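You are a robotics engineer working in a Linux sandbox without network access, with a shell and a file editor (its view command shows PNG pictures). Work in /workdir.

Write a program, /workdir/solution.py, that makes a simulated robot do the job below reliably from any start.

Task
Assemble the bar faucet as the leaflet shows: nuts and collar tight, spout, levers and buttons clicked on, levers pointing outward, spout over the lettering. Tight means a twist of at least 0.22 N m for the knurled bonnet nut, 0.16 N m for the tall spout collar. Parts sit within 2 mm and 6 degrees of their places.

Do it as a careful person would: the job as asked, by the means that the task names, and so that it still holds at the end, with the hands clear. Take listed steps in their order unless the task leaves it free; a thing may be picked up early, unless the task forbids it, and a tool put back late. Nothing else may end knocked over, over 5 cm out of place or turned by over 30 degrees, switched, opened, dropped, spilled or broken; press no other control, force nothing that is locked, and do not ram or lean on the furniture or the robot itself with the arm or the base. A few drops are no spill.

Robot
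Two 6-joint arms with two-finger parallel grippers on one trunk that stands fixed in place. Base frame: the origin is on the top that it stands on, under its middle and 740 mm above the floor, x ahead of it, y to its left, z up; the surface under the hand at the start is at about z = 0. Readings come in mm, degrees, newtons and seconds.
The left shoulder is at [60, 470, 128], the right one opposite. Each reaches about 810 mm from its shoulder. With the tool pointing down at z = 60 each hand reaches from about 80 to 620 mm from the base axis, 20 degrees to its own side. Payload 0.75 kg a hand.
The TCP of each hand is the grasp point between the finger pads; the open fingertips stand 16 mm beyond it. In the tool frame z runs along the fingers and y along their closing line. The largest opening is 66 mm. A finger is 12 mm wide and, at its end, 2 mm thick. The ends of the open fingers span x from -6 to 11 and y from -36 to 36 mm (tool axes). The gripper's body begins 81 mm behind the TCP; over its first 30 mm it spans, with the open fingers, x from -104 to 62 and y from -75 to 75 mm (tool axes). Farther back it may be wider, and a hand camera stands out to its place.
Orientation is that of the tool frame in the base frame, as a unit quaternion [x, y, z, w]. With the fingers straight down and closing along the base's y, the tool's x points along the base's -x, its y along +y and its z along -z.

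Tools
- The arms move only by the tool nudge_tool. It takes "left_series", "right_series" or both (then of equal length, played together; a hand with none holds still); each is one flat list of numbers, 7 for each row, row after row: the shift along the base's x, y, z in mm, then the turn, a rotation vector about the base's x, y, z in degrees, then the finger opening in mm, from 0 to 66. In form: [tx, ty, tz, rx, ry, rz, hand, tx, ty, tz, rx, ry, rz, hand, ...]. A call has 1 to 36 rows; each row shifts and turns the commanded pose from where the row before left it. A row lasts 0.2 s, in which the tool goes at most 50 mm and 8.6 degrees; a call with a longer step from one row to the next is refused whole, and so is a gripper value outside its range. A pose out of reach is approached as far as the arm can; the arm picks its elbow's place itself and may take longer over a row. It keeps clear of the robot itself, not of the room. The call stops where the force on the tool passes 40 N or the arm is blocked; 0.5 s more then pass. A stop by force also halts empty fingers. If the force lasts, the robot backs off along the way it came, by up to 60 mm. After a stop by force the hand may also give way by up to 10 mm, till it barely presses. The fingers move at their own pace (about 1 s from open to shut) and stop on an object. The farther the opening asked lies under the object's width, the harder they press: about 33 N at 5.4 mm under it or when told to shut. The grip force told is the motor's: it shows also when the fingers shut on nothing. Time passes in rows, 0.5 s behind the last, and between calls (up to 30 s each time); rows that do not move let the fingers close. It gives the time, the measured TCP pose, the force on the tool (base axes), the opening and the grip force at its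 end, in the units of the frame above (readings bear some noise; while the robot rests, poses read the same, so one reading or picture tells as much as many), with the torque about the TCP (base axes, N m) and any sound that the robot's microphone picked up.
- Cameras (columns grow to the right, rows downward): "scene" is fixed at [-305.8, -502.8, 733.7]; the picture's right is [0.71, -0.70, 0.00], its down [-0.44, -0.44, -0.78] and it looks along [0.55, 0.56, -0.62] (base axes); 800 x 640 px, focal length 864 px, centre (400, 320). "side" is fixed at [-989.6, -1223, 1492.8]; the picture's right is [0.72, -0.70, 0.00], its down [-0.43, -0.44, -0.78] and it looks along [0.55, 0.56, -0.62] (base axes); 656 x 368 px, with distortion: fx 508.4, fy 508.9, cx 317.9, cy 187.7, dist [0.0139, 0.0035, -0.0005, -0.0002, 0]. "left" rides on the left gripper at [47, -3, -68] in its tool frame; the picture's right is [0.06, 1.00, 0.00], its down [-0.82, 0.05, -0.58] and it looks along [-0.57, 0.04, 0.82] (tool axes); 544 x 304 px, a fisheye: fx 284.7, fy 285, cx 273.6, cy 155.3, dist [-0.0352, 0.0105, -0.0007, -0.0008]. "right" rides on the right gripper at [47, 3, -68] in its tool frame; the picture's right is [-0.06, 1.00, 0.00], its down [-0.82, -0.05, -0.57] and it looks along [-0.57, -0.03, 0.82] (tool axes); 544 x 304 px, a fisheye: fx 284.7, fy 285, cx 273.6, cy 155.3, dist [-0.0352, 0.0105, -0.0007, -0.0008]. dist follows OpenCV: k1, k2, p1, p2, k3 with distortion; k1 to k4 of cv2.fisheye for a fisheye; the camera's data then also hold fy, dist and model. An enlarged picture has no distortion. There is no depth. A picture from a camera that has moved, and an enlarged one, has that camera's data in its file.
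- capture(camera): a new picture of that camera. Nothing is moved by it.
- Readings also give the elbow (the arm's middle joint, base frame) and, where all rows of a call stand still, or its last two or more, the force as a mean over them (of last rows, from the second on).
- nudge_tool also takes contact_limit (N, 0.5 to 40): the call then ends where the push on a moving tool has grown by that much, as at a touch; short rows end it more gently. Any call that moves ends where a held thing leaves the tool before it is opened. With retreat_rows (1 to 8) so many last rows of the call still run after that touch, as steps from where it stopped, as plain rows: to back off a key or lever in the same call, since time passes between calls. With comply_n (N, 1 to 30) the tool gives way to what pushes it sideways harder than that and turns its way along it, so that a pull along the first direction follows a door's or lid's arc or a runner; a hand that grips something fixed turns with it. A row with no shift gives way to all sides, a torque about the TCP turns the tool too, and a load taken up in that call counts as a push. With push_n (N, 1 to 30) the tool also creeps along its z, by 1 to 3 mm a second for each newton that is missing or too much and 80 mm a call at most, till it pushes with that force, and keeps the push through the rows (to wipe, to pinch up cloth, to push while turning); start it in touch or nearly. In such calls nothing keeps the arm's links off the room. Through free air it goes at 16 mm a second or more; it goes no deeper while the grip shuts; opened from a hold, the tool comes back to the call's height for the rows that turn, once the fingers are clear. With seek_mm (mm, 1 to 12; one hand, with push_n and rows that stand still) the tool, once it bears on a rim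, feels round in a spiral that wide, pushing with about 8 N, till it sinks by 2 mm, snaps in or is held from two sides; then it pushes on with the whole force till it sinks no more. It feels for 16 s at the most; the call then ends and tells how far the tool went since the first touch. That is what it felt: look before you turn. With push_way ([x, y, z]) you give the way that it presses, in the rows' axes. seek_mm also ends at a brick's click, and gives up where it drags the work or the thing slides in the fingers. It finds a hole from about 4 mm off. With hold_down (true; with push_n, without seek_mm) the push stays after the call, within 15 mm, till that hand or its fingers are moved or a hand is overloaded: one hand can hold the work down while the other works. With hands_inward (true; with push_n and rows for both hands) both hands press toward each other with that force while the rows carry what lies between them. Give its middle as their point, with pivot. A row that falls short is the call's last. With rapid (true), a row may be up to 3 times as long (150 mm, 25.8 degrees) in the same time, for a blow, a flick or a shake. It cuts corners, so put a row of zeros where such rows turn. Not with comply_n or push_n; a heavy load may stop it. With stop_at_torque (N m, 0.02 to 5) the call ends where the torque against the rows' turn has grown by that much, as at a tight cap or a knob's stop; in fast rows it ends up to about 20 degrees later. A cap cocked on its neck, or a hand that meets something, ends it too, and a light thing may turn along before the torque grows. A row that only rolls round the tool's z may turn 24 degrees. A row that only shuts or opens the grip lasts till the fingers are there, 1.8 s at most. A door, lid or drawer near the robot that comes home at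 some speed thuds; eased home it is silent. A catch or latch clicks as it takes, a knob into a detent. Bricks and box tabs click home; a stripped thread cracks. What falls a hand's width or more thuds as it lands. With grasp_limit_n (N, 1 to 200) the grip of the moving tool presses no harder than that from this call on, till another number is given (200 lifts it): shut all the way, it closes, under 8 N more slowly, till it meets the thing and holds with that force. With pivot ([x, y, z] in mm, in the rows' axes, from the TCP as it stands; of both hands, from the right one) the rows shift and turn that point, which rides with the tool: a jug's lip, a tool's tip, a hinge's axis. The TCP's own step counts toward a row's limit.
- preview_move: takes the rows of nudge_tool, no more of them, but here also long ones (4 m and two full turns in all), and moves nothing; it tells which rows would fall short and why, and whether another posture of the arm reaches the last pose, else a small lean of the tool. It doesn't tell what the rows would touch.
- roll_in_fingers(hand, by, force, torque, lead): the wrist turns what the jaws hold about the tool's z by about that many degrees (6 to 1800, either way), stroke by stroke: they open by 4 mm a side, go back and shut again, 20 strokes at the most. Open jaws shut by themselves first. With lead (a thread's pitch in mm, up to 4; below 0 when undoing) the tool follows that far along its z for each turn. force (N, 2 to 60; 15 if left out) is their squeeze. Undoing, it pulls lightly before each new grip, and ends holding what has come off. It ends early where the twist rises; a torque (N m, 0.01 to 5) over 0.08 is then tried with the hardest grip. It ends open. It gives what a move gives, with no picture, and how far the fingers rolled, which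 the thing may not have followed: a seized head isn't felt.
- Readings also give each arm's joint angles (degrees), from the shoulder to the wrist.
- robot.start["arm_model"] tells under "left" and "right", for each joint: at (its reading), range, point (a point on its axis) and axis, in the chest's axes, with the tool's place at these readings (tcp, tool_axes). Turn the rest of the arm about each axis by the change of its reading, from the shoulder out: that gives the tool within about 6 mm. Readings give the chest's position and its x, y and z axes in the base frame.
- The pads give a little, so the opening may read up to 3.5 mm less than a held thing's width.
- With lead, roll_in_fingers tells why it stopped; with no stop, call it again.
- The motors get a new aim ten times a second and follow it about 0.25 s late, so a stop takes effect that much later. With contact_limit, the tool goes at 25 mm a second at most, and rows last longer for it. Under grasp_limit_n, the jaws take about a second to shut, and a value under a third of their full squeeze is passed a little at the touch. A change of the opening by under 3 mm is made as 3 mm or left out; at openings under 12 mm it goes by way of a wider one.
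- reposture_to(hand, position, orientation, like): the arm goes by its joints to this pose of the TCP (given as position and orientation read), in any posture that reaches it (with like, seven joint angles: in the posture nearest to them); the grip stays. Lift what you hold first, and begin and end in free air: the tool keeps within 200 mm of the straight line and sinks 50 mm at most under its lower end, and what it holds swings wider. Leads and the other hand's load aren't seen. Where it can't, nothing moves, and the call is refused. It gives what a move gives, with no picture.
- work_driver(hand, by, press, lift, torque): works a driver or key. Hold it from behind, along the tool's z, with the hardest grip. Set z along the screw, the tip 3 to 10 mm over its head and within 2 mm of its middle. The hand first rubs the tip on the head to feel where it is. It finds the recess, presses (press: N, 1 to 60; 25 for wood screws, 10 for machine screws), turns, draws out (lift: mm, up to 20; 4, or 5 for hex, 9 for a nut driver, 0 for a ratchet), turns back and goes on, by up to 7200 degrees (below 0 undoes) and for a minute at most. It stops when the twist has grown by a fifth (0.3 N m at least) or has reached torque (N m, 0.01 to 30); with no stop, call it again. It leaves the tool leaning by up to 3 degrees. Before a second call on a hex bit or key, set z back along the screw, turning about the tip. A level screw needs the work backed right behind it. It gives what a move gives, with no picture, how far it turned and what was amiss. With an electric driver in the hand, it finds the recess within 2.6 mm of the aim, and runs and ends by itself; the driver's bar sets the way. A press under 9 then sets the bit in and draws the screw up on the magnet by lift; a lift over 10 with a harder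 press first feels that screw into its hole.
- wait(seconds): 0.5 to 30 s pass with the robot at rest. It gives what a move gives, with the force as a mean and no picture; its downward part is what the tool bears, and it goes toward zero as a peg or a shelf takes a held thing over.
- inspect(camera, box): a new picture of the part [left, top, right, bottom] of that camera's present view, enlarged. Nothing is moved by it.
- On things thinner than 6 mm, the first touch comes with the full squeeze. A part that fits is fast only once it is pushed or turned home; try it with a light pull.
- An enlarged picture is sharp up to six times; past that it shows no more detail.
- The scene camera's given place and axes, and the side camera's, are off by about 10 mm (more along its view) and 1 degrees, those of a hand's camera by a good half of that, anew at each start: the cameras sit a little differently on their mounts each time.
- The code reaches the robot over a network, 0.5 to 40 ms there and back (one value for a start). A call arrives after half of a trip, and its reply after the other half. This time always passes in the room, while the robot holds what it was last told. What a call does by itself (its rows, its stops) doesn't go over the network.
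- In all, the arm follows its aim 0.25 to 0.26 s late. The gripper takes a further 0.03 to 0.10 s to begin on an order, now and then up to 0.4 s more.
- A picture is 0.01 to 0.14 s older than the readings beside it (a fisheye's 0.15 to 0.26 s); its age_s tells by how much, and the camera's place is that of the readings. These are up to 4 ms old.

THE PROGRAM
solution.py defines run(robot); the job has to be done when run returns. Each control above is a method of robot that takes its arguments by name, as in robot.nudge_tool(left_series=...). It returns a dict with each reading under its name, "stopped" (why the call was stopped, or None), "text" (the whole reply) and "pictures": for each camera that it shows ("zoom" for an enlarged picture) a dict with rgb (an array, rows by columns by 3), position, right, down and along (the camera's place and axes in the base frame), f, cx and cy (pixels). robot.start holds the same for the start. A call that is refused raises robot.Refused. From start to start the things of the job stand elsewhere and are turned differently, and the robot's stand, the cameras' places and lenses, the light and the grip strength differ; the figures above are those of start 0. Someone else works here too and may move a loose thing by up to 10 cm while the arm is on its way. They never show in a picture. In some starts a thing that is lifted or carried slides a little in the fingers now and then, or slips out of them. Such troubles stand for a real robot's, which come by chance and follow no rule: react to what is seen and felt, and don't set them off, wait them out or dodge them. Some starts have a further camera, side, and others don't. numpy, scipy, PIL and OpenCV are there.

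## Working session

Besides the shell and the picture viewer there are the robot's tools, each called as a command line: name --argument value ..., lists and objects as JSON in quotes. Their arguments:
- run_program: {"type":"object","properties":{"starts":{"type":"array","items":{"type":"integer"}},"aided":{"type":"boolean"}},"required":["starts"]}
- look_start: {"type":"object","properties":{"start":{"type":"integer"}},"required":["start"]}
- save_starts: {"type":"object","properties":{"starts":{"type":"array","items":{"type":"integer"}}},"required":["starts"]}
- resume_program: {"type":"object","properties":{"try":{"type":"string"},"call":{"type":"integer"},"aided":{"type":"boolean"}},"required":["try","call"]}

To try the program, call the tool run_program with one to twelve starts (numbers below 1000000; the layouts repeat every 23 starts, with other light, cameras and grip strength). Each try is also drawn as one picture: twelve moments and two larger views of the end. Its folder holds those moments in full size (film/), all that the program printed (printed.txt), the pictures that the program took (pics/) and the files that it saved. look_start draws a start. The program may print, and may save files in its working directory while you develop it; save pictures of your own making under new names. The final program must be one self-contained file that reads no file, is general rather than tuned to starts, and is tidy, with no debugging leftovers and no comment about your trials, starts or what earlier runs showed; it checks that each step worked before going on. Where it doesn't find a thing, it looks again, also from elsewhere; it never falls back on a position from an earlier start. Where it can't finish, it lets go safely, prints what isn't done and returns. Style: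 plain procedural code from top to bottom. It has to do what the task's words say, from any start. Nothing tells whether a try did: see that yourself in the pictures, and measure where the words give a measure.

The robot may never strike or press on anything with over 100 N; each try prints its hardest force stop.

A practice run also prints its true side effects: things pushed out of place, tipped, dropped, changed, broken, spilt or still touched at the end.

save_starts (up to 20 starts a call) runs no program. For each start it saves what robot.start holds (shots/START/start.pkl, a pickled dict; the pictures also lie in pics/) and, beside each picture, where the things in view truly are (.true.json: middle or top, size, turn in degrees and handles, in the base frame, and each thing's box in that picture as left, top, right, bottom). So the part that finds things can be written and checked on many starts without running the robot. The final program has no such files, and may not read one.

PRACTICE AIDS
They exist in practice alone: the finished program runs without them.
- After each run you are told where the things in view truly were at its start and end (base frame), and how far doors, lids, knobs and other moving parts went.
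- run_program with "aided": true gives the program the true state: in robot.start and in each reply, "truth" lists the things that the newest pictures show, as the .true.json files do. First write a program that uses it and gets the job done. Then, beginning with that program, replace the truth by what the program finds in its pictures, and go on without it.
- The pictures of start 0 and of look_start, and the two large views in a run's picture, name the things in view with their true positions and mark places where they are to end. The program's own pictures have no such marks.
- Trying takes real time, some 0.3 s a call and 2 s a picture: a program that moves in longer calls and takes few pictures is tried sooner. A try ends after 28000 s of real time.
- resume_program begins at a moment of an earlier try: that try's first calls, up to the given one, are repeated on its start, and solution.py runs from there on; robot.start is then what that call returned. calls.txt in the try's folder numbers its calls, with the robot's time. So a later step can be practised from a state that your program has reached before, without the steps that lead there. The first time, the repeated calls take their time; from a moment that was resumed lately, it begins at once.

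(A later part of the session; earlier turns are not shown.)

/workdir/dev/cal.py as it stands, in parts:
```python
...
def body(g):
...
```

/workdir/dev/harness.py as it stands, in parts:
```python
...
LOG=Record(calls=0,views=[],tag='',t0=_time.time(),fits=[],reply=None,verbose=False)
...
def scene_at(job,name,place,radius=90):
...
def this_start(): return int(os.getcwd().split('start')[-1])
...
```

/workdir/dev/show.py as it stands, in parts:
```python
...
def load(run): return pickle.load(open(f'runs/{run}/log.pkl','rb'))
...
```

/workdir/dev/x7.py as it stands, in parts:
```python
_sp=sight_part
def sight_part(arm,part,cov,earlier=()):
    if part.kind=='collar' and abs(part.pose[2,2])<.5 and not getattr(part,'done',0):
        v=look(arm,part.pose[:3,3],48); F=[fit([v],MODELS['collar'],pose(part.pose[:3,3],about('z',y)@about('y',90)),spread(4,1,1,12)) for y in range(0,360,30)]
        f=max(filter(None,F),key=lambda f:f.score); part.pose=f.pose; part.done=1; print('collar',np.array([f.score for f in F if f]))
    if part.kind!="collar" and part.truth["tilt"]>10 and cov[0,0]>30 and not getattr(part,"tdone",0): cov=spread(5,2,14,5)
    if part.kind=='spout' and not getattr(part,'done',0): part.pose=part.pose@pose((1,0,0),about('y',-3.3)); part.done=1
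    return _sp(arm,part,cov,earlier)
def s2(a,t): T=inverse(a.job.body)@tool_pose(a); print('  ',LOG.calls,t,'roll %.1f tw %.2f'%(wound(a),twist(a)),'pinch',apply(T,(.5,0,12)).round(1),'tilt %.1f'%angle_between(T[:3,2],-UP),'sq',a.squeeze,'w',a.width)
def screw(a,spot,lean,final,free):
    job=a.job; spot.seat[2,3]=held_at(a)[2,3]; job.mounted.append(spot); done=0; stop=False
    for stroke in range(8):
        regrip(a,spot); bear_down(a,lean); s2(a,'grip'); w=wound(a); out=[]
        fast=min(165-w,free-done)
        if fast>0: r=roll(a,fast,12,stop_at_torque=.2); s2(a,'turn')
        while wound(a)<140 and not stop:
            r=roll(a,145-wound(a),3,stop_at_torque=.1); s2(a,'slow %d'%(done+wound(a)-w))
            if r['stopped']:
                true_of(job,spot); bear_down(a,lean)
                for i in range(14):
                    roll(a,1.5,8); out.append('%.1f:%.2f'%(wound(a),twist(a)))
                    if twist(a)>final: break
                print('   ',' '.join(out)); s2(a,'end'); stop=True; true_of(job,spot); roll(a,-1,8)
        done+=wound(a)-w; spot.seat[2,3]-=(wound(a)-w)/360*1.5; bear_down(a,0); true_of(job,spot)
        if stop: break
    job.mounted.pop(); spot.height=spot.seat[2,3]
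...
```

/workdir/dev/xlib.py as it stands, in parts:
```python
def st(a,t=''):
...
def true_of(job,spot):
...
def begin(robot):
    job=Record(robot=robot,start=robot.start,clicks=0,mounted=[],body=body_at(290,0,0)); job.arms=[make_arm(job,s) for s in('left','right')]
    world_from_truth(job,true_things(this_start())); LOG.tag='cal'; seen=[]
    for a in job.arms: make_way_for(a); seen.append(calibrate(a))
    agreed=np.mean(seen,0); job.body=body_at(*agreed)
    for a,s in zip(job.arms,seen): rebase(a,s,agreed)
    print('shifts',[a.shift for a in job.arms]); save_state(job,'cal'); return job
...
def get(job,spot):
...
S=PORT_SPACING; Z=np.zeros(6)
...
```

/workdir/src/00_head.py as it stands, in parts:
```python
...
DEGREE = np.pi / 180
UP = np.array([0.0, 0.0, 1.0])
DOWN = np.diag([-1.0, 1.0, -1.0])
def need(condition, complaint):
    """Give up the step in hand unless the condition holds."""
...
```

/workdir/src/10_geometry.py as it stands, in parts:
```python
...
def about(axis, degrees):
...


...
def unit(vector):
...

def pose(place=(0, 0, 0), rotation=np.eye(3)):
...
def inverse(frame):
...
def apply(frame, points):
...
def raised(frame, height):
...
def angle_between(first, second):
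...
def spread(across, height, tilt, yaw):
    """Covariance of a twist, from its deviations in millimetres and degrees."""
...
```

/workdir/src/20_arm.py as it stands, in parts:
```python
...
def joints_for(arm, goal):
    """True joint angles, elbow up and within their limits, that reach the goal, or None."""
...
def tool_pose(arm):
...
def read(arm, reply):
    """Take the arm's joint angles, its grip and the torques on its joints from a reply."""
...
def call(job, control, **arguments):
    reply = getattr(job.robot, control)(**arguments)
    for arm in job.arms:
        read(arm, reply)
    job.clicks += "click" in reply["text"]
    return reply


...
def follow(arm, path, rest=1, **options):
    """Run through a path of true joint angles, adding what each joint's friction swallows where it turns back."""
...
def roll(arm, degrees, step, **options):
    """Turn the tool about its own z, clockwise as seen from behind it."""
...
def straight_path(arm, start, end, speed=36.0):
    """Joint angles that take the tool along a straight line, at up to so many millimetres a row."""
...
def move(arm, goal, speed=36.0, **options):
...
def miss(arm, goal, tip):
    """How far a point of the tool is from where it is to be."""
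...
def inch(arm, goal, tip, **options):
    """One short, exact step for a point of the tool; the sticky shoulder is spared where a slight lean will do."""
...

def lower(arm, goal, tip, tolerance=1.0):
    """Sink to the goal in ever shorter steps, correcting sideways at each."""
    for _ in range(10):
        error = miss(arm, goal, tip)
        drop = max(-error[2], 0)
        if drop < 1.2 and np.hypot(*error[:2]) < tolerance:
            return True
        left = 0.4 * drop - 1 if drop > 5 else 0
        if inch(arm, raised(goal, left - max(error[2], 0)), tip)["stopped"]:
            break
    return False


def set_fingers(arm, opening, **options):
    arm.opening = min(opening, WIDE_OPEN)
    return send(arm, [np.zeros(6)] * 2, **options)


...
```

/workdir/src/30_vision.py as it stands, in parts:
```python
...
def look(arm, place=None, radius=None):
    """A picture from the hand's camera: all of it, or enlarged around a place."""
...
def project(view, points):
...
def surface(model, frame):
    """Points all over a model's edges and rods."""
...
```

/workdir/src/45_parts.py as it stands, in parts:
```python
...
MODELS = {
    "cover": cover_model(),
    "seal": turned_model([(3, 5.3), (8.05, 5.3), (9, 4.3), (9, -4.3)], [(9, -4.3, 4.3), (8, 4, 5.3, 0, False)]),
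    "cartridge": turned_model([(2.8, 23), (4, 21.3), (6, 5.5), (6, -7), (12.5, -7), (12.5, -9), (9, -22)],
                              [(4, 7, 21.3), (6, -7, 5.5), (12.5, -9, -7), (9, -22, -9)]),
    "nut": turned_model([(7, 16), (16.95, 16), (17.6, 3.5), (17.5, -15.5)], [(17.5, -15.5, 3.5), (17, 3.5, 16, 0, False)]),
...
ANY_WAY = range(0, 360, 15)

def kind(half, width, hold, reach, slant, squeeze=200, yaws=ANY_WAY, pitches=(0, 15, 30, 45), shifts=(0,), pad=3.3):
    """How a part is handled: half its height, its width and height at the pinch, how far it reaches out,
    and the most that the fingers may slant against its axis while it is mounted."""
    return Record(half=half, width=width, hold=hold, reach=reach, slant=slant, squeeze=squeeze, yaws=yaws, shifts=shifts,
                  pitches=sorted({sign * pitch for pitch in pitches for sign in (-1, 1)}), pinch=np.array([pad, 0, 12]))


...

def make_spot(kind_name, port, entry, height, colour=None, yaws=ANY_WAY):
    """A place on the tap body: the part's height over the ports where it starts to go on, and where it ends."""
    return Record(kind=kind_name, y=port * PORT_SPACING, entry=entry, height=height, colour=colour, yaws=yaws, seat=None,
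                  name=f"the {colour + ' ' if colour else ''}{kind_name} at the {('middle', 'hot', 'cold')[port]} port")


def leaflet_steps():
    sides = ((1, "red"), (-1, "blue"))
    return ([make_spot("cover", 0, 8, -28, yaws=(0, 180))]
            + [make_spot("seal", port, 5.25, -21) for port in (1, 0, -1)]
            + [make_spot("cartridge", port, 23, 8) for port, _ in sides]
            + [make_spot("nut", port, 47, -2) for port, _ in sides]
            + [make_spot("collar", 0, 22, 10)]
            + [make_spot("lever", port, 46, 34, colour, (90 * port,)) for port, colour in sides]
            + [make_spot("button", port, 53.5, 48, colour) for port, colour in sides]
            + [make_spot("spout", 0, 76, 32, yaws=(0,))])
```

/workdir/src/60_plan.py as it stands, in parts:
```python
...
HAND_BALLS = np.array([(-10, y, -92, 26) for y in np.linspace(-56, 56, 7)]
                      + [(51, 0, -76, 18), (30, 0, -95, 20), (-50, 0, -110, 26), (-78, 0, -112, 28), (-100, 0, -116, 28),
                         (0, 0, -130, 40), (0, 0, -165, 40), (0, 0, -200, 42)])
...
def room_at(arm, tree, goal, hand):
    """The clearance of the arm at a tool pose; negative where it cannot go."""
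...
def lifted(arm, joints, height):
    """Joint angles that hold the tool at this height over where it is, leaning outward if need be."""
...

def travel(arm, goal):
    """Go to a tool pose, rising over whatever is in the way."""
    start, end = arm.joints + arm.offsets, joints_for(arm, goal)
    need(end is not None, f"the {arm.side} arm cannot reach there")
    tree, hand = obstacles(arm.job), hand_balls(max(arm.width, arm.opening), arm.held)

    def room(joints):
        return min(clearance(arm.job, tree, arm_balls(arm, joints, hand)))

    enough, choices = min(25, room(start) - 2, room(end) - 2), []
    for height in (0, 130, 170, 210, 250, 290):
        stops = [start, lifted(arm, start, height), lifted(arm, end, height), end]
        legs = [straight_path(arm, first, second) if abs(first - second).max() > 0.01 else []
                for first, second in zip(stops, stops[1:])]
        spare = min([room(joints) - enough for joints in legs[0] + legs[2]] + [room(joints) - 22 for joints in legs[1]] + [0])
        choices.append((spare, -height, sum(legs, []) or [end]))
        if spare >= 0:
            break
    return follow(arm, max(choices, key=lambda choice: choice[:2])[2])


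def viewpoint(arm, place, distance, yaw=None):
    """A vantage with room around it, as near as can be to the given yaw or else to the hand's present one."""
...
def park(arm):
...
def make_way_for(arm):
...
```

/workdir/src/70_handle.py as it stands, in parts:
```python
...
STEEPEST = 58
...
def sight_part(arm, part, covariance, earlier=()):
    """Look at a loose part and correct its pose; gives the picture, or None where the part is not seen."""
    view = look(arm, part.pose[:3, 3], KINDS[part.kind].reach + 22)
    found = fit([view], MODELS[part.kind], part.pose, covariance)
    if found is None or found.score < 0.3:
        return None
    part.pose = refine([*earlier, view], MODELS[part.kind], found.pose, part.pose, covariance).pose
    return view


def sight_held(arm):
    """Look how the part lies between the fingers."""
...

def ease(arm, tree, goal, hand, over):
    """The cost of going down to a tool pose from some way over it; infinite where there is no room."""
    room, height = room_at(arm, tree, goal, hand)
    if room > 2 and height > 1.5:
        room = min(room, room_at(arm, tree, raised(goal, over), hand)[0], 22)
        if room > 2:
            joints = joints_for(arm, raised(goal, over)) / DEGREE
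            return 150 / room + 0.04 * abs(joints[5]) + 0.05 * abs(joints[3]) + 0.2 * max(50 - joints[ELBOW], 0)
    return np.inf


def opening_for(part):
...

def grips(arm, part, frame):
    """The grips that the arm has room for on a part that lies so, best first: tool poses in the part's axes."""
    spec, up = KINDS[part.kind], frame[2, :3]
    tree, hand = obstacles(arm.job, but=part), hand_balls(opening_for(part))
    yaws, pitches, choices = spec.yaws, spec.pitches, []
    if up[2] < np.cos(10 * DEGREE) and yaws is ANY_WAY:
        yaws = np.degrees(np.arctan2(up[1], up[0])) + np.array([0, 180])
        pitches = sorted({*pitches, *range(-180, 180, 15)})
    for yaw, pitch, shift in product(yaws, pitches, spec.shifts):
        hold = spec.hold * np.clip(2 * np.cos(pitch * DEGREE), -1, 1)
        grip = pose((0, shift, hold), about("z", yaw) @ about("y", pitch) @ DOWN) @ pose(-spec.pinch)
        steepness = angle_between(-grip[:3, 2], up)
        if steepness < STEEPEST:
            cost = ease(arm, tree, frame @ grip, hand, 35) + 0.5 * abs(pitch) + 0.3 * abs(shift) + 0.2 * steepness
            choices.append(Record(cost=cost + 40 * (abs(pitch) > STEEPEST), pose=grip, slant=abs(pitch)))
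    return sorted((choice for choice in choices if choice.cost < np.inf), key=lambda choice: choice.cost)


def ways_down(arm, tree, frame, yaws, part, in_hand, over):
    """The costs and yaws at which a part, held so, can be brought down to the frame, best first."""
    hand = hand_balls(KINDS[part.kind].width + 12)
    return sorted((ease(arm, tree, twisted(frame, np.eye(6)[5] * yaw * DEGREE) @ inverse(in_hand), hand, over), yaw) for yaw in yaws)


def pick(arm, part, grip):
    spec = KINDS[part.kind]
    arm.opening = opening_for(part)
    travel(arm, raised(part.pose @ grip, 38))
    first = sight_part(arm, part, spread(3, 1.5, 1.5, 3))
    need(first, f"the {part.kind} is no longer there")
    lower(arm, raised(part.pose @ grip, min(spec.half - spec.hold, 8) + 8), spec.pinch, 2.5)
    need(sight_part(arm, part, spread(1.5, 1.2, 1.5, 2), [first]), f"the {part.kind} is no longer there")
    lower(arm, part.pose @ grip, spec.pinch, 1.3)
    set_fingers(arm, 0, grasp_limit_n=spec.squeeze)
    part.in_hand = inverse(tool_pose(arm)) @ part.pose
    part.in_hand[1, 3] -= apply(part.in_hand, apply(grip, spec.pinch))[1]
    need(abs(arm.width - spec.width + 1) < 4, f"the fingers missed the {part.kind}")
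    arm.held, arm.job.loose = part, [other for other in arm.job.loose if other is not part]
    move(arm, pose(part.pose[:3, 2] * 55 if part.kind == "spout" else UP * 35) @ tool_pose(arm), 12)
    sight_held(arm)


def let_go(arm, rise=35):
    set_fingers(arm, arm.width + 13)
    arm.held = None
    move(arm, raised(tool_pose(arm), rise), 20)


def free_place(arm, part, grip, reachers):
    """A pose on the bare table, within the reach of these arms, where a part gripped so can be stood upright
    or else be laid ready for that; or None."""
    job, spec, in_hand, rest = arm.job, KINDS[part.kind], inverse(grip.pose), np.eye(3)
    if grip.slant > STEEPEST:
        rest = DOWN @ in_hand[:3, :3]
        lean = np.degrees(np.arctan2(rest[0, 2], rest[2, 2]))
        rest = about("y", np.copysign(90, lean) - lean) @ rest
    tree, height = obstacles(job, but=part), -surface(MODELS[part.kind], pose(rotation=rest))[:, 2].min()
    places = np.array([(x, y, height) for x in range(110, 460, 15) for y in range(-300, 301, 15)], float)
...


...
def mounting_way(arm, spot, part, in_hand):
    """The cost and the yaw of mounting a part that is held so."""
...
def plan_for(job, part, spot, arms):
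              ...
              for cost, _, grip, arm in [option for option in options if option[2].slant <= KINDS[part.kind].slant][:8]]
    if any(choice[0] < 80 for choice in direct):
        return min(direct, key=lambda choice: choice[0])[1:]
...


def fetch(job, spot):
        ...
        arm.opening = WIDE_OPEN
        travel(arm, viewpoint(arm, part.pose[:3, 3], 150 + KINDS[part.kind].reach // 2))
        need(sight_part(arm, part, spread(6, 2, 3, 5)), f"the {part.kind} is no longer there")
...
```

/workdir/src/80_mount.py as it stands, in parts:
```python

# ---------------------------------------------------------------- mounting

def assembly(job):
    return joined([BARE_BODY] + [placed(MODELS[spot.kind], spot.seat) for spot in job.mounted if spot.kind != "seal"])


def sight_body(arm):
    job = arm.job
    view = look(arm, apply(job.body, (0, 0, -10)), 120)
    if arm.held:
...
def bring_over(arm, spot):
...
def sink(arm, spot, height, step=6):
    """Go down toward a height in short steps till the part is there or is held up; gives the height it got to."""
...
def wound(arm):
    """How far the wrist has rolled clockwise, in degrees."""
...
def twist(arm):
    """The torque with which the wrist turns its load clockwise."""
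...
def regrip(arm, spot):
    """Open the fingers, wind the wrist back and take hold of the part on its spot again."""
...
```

View /workdir/m0.png

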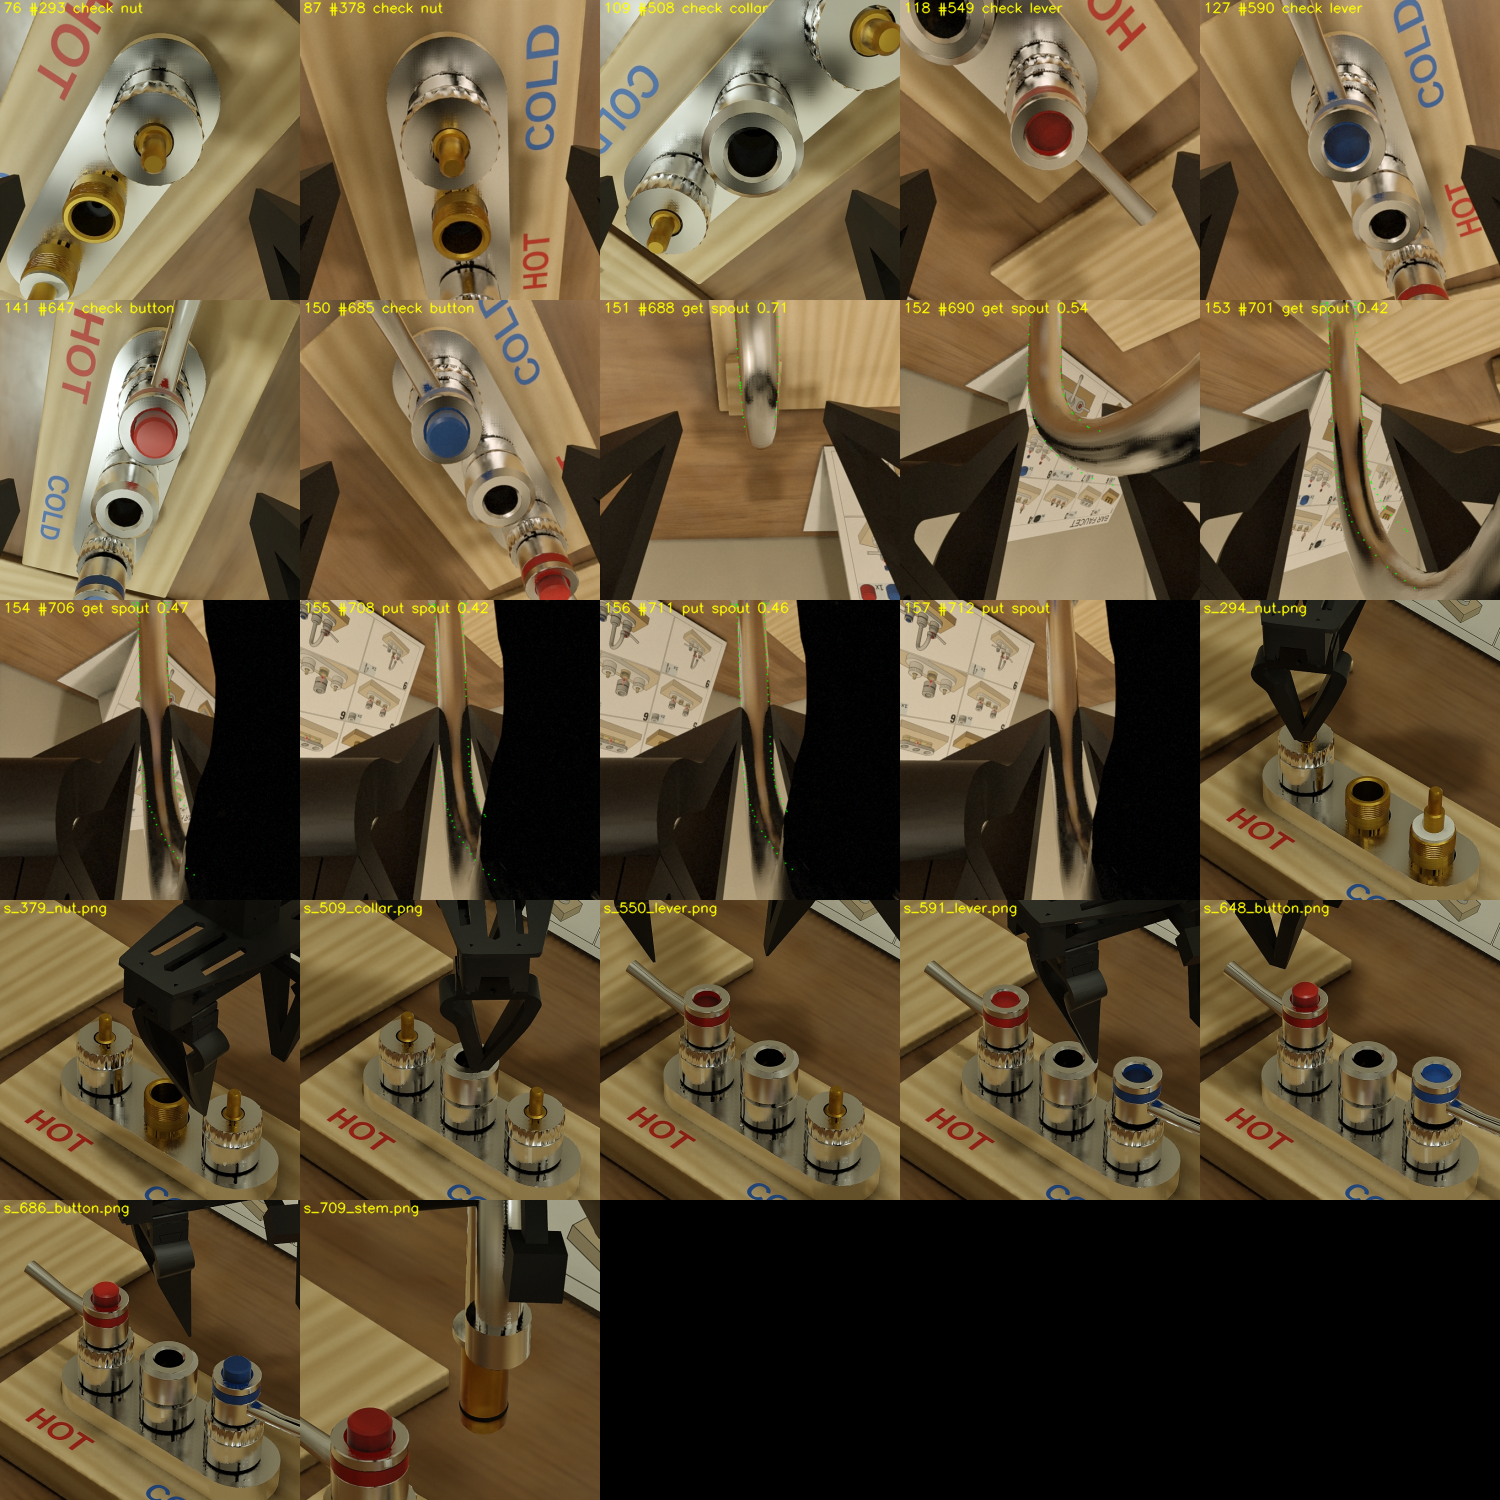

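```bash
cd /workdir
python - <<'E'
p='src/45_parts.py'; s=open(p).read()
a=s.index('def kind('); b=s.index('def make_spot')
s=s[:a]+'''def kind(half, width, hold, reach, slant, squeeze=200, yaws=ANY_WAY, pitches=(0, 15, -15, 30, -30, 45, -45), shifts=(0,), pad=3.3,
         middle=(0, 0, 0)):
    """How a part is handled: half its height, its width and height at the pinch, how far it reaches out from its middle,
    and the most that the fingers may slant against its axis while it is mounted."""
    return Record(half=half, width=width, hold=hold, reach=reach, slant=slant, squeeze=squeeze, yaws=yaws, shifts=shifts,
                  pitches=pitches, pinch=np.array([pad, 0, 12]), middle=middle)


KINDS = {
    "cover": kind(8, 50, -1, 80, 30, yaws=(90, 270), pitches=(0, 15, -15, 25, -25), shifts=(0, 25, -25)),
    "seal": kind(5.25, 18, 2.5, 10, 15, squeeze=12),
    "cartridge": kind(23, 12, -0.5, 24, 30),
    "nut": kind(16, 35, 2, 22, 0, pad=0.5),
    "collar": kind(22, 35, 10, 26, 0, pad=0.5, pitches=(0, 35, -35, 45, -45, 55, -55)),
    "lever": kind(14, 28, 0, 42, 15, yaws=(-40, -20, 0, 20, 40, 140, 160, 180, 200, 220), middle=(22, 0, 0)),
    "button": kind(5.5, 16, 3.5, 10, 15, squeeze=20),
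    "spout": kind(44, 14, 18, 80, 60, yaws=(45, 60, 75, 90, 105, 255, 270, 285, 300, 315), pitches=(48, 54), middle=(-42, 0, 65)),
}


'''+s[b:]
s=s.replace('0, 22, 10)','0, 22, 4.4)').replace('port, 46, 34,','port, 45, 29,').replace('port, 53.5, 48,','port, 48.5, 45,').replace('"spout", 0, 76, 32','"spout", 0, 70.4, 26.4')
open(p,'w').write(s)

p='src/20_arm.py'; s=open(p).read()
s=s.replace('job.clicks += "click" in reply["text"]','job.snaps += "snap" in reply["text"] or "click" in reply["text"]')
a=s.index('def lower'); b=s.index('def set_fingers')
s=s[:a]+'''def lower(arm, goal, tip, tolerance=1.0, back=UP):
    """Come down to the goal from the given side in ever shorter steps, correcting sideways at each."""
    for _ in range(10):
        error = miss(arm, goal, tip)
        gap = -error @ back
        if gap < 1.2 and np.linalg.norm(error + gap * back) < tolerance:
            return True
        left = 0.4 * gap - 1 if gap > 5 else min(gap, 0)
        if inch(arm, pose(back * left) @ goal, tip)["stopped"]:
            break
    return False


'''+s[b:]
open(p,'w').write(s)

p='src/60_plan.py'; s=open(p).read()
s=s.replace('''def travel(arm, goal):''','''def rise(arm, height):
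    start = arm.joints + arm.offsets
    return follow(arm, straight_path(arm, start, lifted(arm, start, tool_pose(arm)[2, 3] + height), 15))


def travel(arm, goal):''')
open(p,'w').write(s)

p='src/70_handle.py'; s=open(p).read()
s=s.replace("view = look(arm, part.pose[:3, 3], KINDS[part.kind].reach + 22)","view = look(arm, middle_of(part), KINDS[part.kind].reach + 22)")
s=s.replace('''def sight_part(''','''def middle_of(part):
    return apply(part.pose, KINDS[part.kind].middle)


def sight_part(''')
s=s.replace('''def ease(arm, tree, goal, hand, over):
    """The cost of going down to a tool pose from some way over it; infinite where there is no room."""''','''def ease(arm, tree, goal, hand, offset):
    """The cost of going to a tool pose from some way off; infinite where there is no room."""''')
s=s.replace("room_at(arm, tree, raised(goal, over), hand)","room_at(arm, tree, pose(offset) @ goal, hand)").replace("joints_for(arm, raised(goal, over)) / DEGREE","joints_for(arm, pose(offset) @ goal) / DEGREE")
s=s.replace('''def grips(''','''def way_in(part, goal):
    """From where the hand comes to grip a part: from above, but to the spout from under its arch."""
    return -60 * goal[:3, 2] if part.kind == "spout" else 38 * UP


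def grips(''')
s=s.replace('''    yaws, pitches, choices = spec.yaws, spec.pitches, []''','''    yaws, pitches, choices, own = spec.yaws, spec.pitches, [], cKDTree(surface(MODELS[part.kind], pose()))''')
s=s.replace('''        if steepness < STEEPEST:
            cost = ease(arm, tree, frame @ grip, hand, 35) + 0.5''','''        if steepness < STEEPEST and (own.query(apply(grip, HAND_BALLS[:, :3]))[0] > HAND_BALLS[:, 3] + 8).all():
            cost = ease(arm, tree, frame @ grip, hand, way_in(part, frame @ grip)) + 0.5''')
s=s.replace("@ inverse(in_hand), hand, over), yaw) for","@ inverse(in_hand), hand, UP * over), yaw) for")
a=s.index('def pick'); b=s.index('def free_place')
s=s[:a]+'''def pick(arm, part, grip):
    spec, offset = KINDS[part.kind], way_in(part, part.pose @ grip)
    arm.opening = opening_for(part)
    travel(arm, pose(offset) @ part.pose @ grip)
    first = sight_part(arm, part, spread(3, 1.5, 1.5, 3))
    need(first, f"the {part.kind} is no longer there")
    lower(arm, pose(unit(offset) * (min(spec.half - spec.hold, 8) + 8)) @ part.pose @ grip, spec.pinch, 2.5, unit(offset))
    need(sight_part(arm, part, spread(1.5, 1.2, 1.5, 2), [first]), f"the {part.kind} is no longer there")
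    lower(arm, part.pose @ grip, spec.pinch, 1.3, unit(offset))
    set_fingers(arm, 0, grasp_limit_n=spec.squeeze)
    part.in_hand = inverse(tool_pose(arm)) @ part.pose
    part.in_hand[1, 3] -= apply(part.in_hand, apply(grip, spec.pinch))[1]
    need(abs(arm.width - spec.width + 1) < 4, f"the fingers missed the {part.kind}")
    arm.held, arm.job.loose = part, [other for other in arm.job.loose if other is not part]
    if part.kind == "spout":
        move(arm, pose(part.pose[:3, 2] * 60) @ tool_pose(arm), 8)
    else:
        rise(arm, 35)
    sight_held(arm)


def let_go(arm):
    part, arm.held = arm.held, None
    set_fingers(arm, arm.width + 13)
    if part.kind == "spout":
        move(arm, pose(way_in(part, tool_pose(arm))) @ tool_pose(arm), 15)
    else:
        rise(arm, 50 if part.kind == "cover" else 35)


'''+s[b:]
s=s.replace("travel(arm, viewpoint(arm, part.pose[:3, 3], 150 + KINDS[part.kind].reach // 2))","travel(arm, viewpoint(arm, middle_of(part), 140 + KINDS[part.kind].reach))")
s=s.replace("if any(choice[0] < 80 for choice in direct)","if any(choice[0] < 90 for choice in direct)")
open(p,'w').write(s)

p='src/80_mount.py'; s=open(p).read()
s+='''

def screw_down(arm, spot):
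    """Turn a nut or the collar down its thread, stroke by stroke, and then tight."""
    turned, target = 0, TIGHT[spot.kind]
    while turned < THREAD_TURN + 500:
        regrip(arm, spot)
        bear_down(arm, 10)
        start, stopped = wound(arm), False
        if turned < THREAD_TURN - 70:
            stopped = roll(arm, min(165 - start, THREAD_TURN - 60 - turned), 12, stop_at_torque=0.2)["stopped"]
        if not stopped and wound(arm) < 130:
            stopped = roll(arm, 135 - wound(arm), 3, stop_at_torque=0.1)["stopped"]
        tight = 0
        if stopped:
            bear_down(arm, 10)
            while tight < 2 and wound(arm) < 166 and twist(arm) < target + 0.2:
                roll(arm, 1.2, 8)
                tight = tight + 1 if twist(arm) > target else 0
            tight = twist(arm) > target
            roll(arm, -1, 8)
        turned += wound(arm) - start
        spot.seat[2, 3] = spot.height + THREAD_PITCH * max(THREAD_TURN - turned, 0) / 360
        bear_down(arm, 0)
        if tight:
            return turned
    need(False, f"the {spot.kind} does not come tight")


def press_home(arm, spot, snaps):
    """Push down ever harder till the part is heard to snap in."""
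    for force in (10, 15, 20, 24, 27, 27):
        if arm.job.snaps == snaps:
            bear_down(arm, force)
    bear_down(arm, 0)
    return arm.job.snaps > snaps


def touch_top(arm, spot, depth):
    """Set the shut fingertips on a part that sits on its spot, so far under its top."""
    set_fingers(arm, 0, grasp_limit_n=200)
    top = apply(arm.job.body, (0, spot.y, spot.height + KINDS[spot.kind].half - depth + 1))
    lower(arm, pose(top, tool_pose(arm)[:3, :3]) @ pose(-FINGERTIP), FINGERTIP, 1.5)
'''
s=s.replace("# ---------------------------------------------------------------- mounting\n","""# ---------------------------------------------------------------- mounting

THREAD_PITCH = 1.5
THREAD_TURN = 1080
# The twist to be read at the wrist: what the task asks for, the wrist's own friction and a margin.
TIGHT = {"nut": 0.38, "collar": 0.32}
FINGERTIP = np.array([3.5, 0, 15])

""")
open(p,'w').write(s)
p='dev/xlib.py'; s=open(p).read()
s=s.replace("clicks=0","snaps=0")
open(p,'w').write(s)
p='dev/x7.py'; s=open(p).read()
a=s.index('def screw(')
s=s[:a]+'''_bd=bear_down
def bear_down(a,F):
    r=_bd(a,F)
    if 'press' in LOG.tag: T=inverse(a.job.body)@tool_pose(a); print('   bear',F,'tip',apply(T,FINGERTIP).round(1),'tilt %.1f'%angle_between(T[:3,2],-UP),'F',LOG.reply[a.side+'_ft_force'])
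    return r
def sweep(job):
    LOG.tag='sweep'; done=set()
    for a in job.arms:
        make_way_for(a); a.opening=66
        for az in np.linspace(4,-87,8)*a.outward:
            out=about('z',az)[:,0]; g=pose((*(a.pivots[0]+360*out)[:2],255),about('z',az-90*a.outward)@DOWN)
            LOG.tag='sweep'; travel(a,g); v=look(a)
            for i,p in enumerate(job.loose):
                u=project(v,middle_of(p))
                if i not in done and 60<u[0]<484 and 18<u[1]<108: LOG.tag='zoom %d %s'%(i,p.kind); look(a,middle_of(p),45 if p.kind not in('cover','spout','lever') else 100); done.add(i)
    print('not zoomed',[p.name for i,p in enumerate(job.loose) if i not in done])
def experiment(robot):
    job=begin(robot); sweep(job)
    if this_start() not in(0,2): return
    for spot in leaflet_steps():
        a=get(job,spot); k=spot.kind; snaps=job.snaps
        bring_over(a,spot)
        if k=='spout': st(a,'hover'); sight_held(a); st(a); scene_at(job,'stem',apply(job.body,(0,0,40)),50)
        if k=='cover': sink(a,spot,spot.height,10); let_go(a)
        elif k=='seal': sink(a,spot,2); let_go(a)
        elif k=='cartridge': sink(a,spot,8); let_go(a)
        elif k in('nut','collar'):
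            sink(a,spot,spot.height+4.5,8); spot.seat[2,3]+=4.5; job.mounted.append(spot); print('turned',screw_down(a,spot)); job.mounted.pop(); set_fingers(a,48); rise(a,35)
        elif k=='spout':
            sink(a,spot,spot.height); st(a,'sunk'); true_of(job,spot); LOG.tag='press'; print(press_home(a,spot,snaps)); let_go(a)
        else:
            sink(a,spot,spot.height+1.5); st(a,'sunk'); let_go(a); true_of(job,spot); LOG.tag='press'; touch_top(a,spot,5 if k=='lever' else 0); print(press_home(a,spot,snaps)); rise(a,35)
        job.mounted.append(spot); true_of(job,spot)
        if k in('cover','seal','cartridge'): continue
        LOG.tag='check '+k; a.opening=66; travel(a,viewpoint(a,apply(job.body,(0,spot.y,spot.height)),140 if k!='spout' else 260)); look(a,apply(job.body,(0,spot.y,spot.height)),50 if k!='spout' else 140)
    scene_at(job,k,job.body[:3,3]+[0,0,60],130)
    for a in job.arms: park(a)
'''
open(p,'w').write(s)
E
cat > dev/d3.py <<'E'
exec(open('dev/off.py').read())
for run in('027_start0','027_start25','016_start1'):
  try: job,_=pickle.load(open('runs/%s/state_cal.pkl'%run,'rb'))
  except FileNotFoundError: continue
  c=[p for p in job.loose if p.kind=='spout'][0]; S=leaflet_steps(); job.loose=[c]; c.pose=c.pose@pose((1,0,0),about('y',-3.3))
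  for s in S[:-1]: s.seat=pose((0,s.y,s.height),about('z',s.yaws[0])); job.mounted.append(s)
  for a in job.arms:
    for g in grips(a,c,c.pose): print(run,a.side,round(g.cost),g.slant,round(np.degrees(np.arctan2(-g.pose[1,2],-g.pose[0,2]))),mounting_way(a,S[-1],c,inverse(g.pose)),(joints_for(a,c.pose@g.pose)/DEGREE).round())
E
python dev/d3.py
```

```text
027_start0 right 43 48 75 (inf, 0) [ 42.  32.  86. -26. 102. -28.]
027_start0 right 43 48 -45 (np.float64(55.99468125415861), 0) [  7.  23. 100.  36.  88.  40.]
027_start0 right 43 48 90 (inf, 0) [ 46.  27.  94. -33.  95. -34.]
027_start0 right 44 48 -60 (np.float64(49.33517309750308), 0) [  4.  18. 109.  43.  80.  44.]
027_start0 right 45 48 -75 (np.float64(36.70183700000891), 0) [  2.  12. 118.  50.  70.  48.]
027_start0 right 45 48 -90 (np.float64(19.19722918408349), 0) [  1.   6. 128.  59.  60.  51.]
027_start0 right 47 54 75 (inf, 0) [ 43.  35.  83. -28. 107. -27.]
027_start0 right 48 54 -45 (inf, 0) [ 6. 26. 98. 38. 93. 38.]
027_start0 right 48 54 90 (inf, 0) [ 48.  31.  92. -35. 100. -33.]
027_start0 right 48 54 -60 (inf, 0) [  2.  21. 108.  46.  83.  41.]
027_start0 right 48 54 105 (inf, 0) [ 51.  26. 101. -43.  91. -38.]
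027_start0 right 50 54 -75 (inf, 0) [ -0.  15. 118.  54.  74.  44.]
027_start0 right 51 54 -105 (inf, 0) [ -1.   3. 138.  77.  54.  45.]
027_start0 right 56 54 -90 (np.float64(23.195795941810665), 0) [ -2.   9. 128.  64.  64.  45.]
027_start25 right 42 48 60 (inf, 0) [ 33.  29.  91. -21. 102. -22.]
027_start25 right 43 48 75 (inf, 0) [ 38.  25.  97. -29.  96. -29.]
027_start25 right 43 48 -45 (np.float64(55.7730024705778), 0) [ -0.  22. 102.  32.  91.  34.]
027_start25 right 44 48 90 (inf, 0) [ 42.  21. 105. -35.  89. -35.]
027_start25 right 46 54 60 (inf, 0) [ 34.  32.  88. -23. 107. -22.]
027_start25 right 47 54 75 (inf, 0) [ 39.  29.  95. -31. 101. -28.]
027_start25 right 47 54 -45 (inf, 0) [ -1.  25. 100.  34.  95.  33.]
027_start25 right 48 54 90 (inf, 0) [ 43.  25. 103. -38.  94. -33.]
027_start25 right 62 48 -60 (np.float64(49.16784643677594), 0) [ -4.  17. 110.  39.  83.  39.]
027_start25 right 66 54 105 (inf, 0) [ 47.  20. 112. -45.  86. -37.]Traceback (most recent call last):
  File "/workdir/dev/d3.py", line 5, in <module>
    c=[p for p in job.loose if p.kind=='spout'][0]; S=leaflet_steps(); job.loose=[c]; c.pose=c.pose@pose((1,0,0),about('y',-3.3))
                  ^^^^^^^^^
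AttributeError: 'types.SimpleNamespace' object has no attribute 'loose'
```

```bash
cd /workdir && ls && wc -l src/*.py dev/*.py && cat mk
```

```text
dev
m0.png
m1.png
m2.png
mk
pics
runs
shots
solution.py
src
start0
tr
    24 src/00_head.py
    59 src/10_geometry.py
   208 src/20_arm.py
   278 src/30_vision.py
    35 src/40_models.py
    77 src/45_parts.py
   142 src/50_calibrate.py
   128 src/60_plan.py
   181 src/70_handle.py
   131 src/80_mount.py
    18 dev/a1.py
     5 dev/a2.py
    37 dev/a3.py
    30 dev/a4.py
    16 dev/a5.py
     8 dev/a6.py
    11 dev/a7.py
     8 dev/a8.py
     8 dev/a9.py
    31 dev/armx.py
    16 dev/b1.py
    13 dev/b2.py
    15 dev/b3.py
    15 dev/b4.py
    16 dev/b5.py
     6 dev/b6.py
    12 dev/b7.py
    65 dev/ba.py
    13 dev/c1.py
    40 dev/c2.py
    16 dev/c3.py
    15 dev/c4.py
    32 dev/c5.py
    19 dev/c6.py
    82 dev/cal.py
     3 dev/d1.py
    17 dev/d2.py
     8 dev/d3.py
    19 dev/e1.py
    26 dev/e2.py
    23 dev/e3.py
    22 dev/e4.py
    13 dev/e5.py
    75 dev/harness.py
    31 dev/kin.py
    26 dev/off.py
    24 dev/pf.py
    21 dev/plot.py
     7 dev/show.py
    13 dev/sv.py
    21 dev/t1.py
   130 dev/vis.py
     9 dev/x1.py
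    20 dev/x2.py
    42 dev/x3.py
    11 dev/x4.py
    25 dev/x5.py
    19 dev/x6.py
    46 dev/x7.py
    11 dev/x8.py
    51 dev/xlib.py
  2523 total
#!/bin/bash
# ./mk [experiment file]: build solution.py with the dev harness
cd /workdir; cat src/*.py dev/harness.py $1 > solution.py; python -c "import ast;ast.parse(open('solution.py').read())"
```

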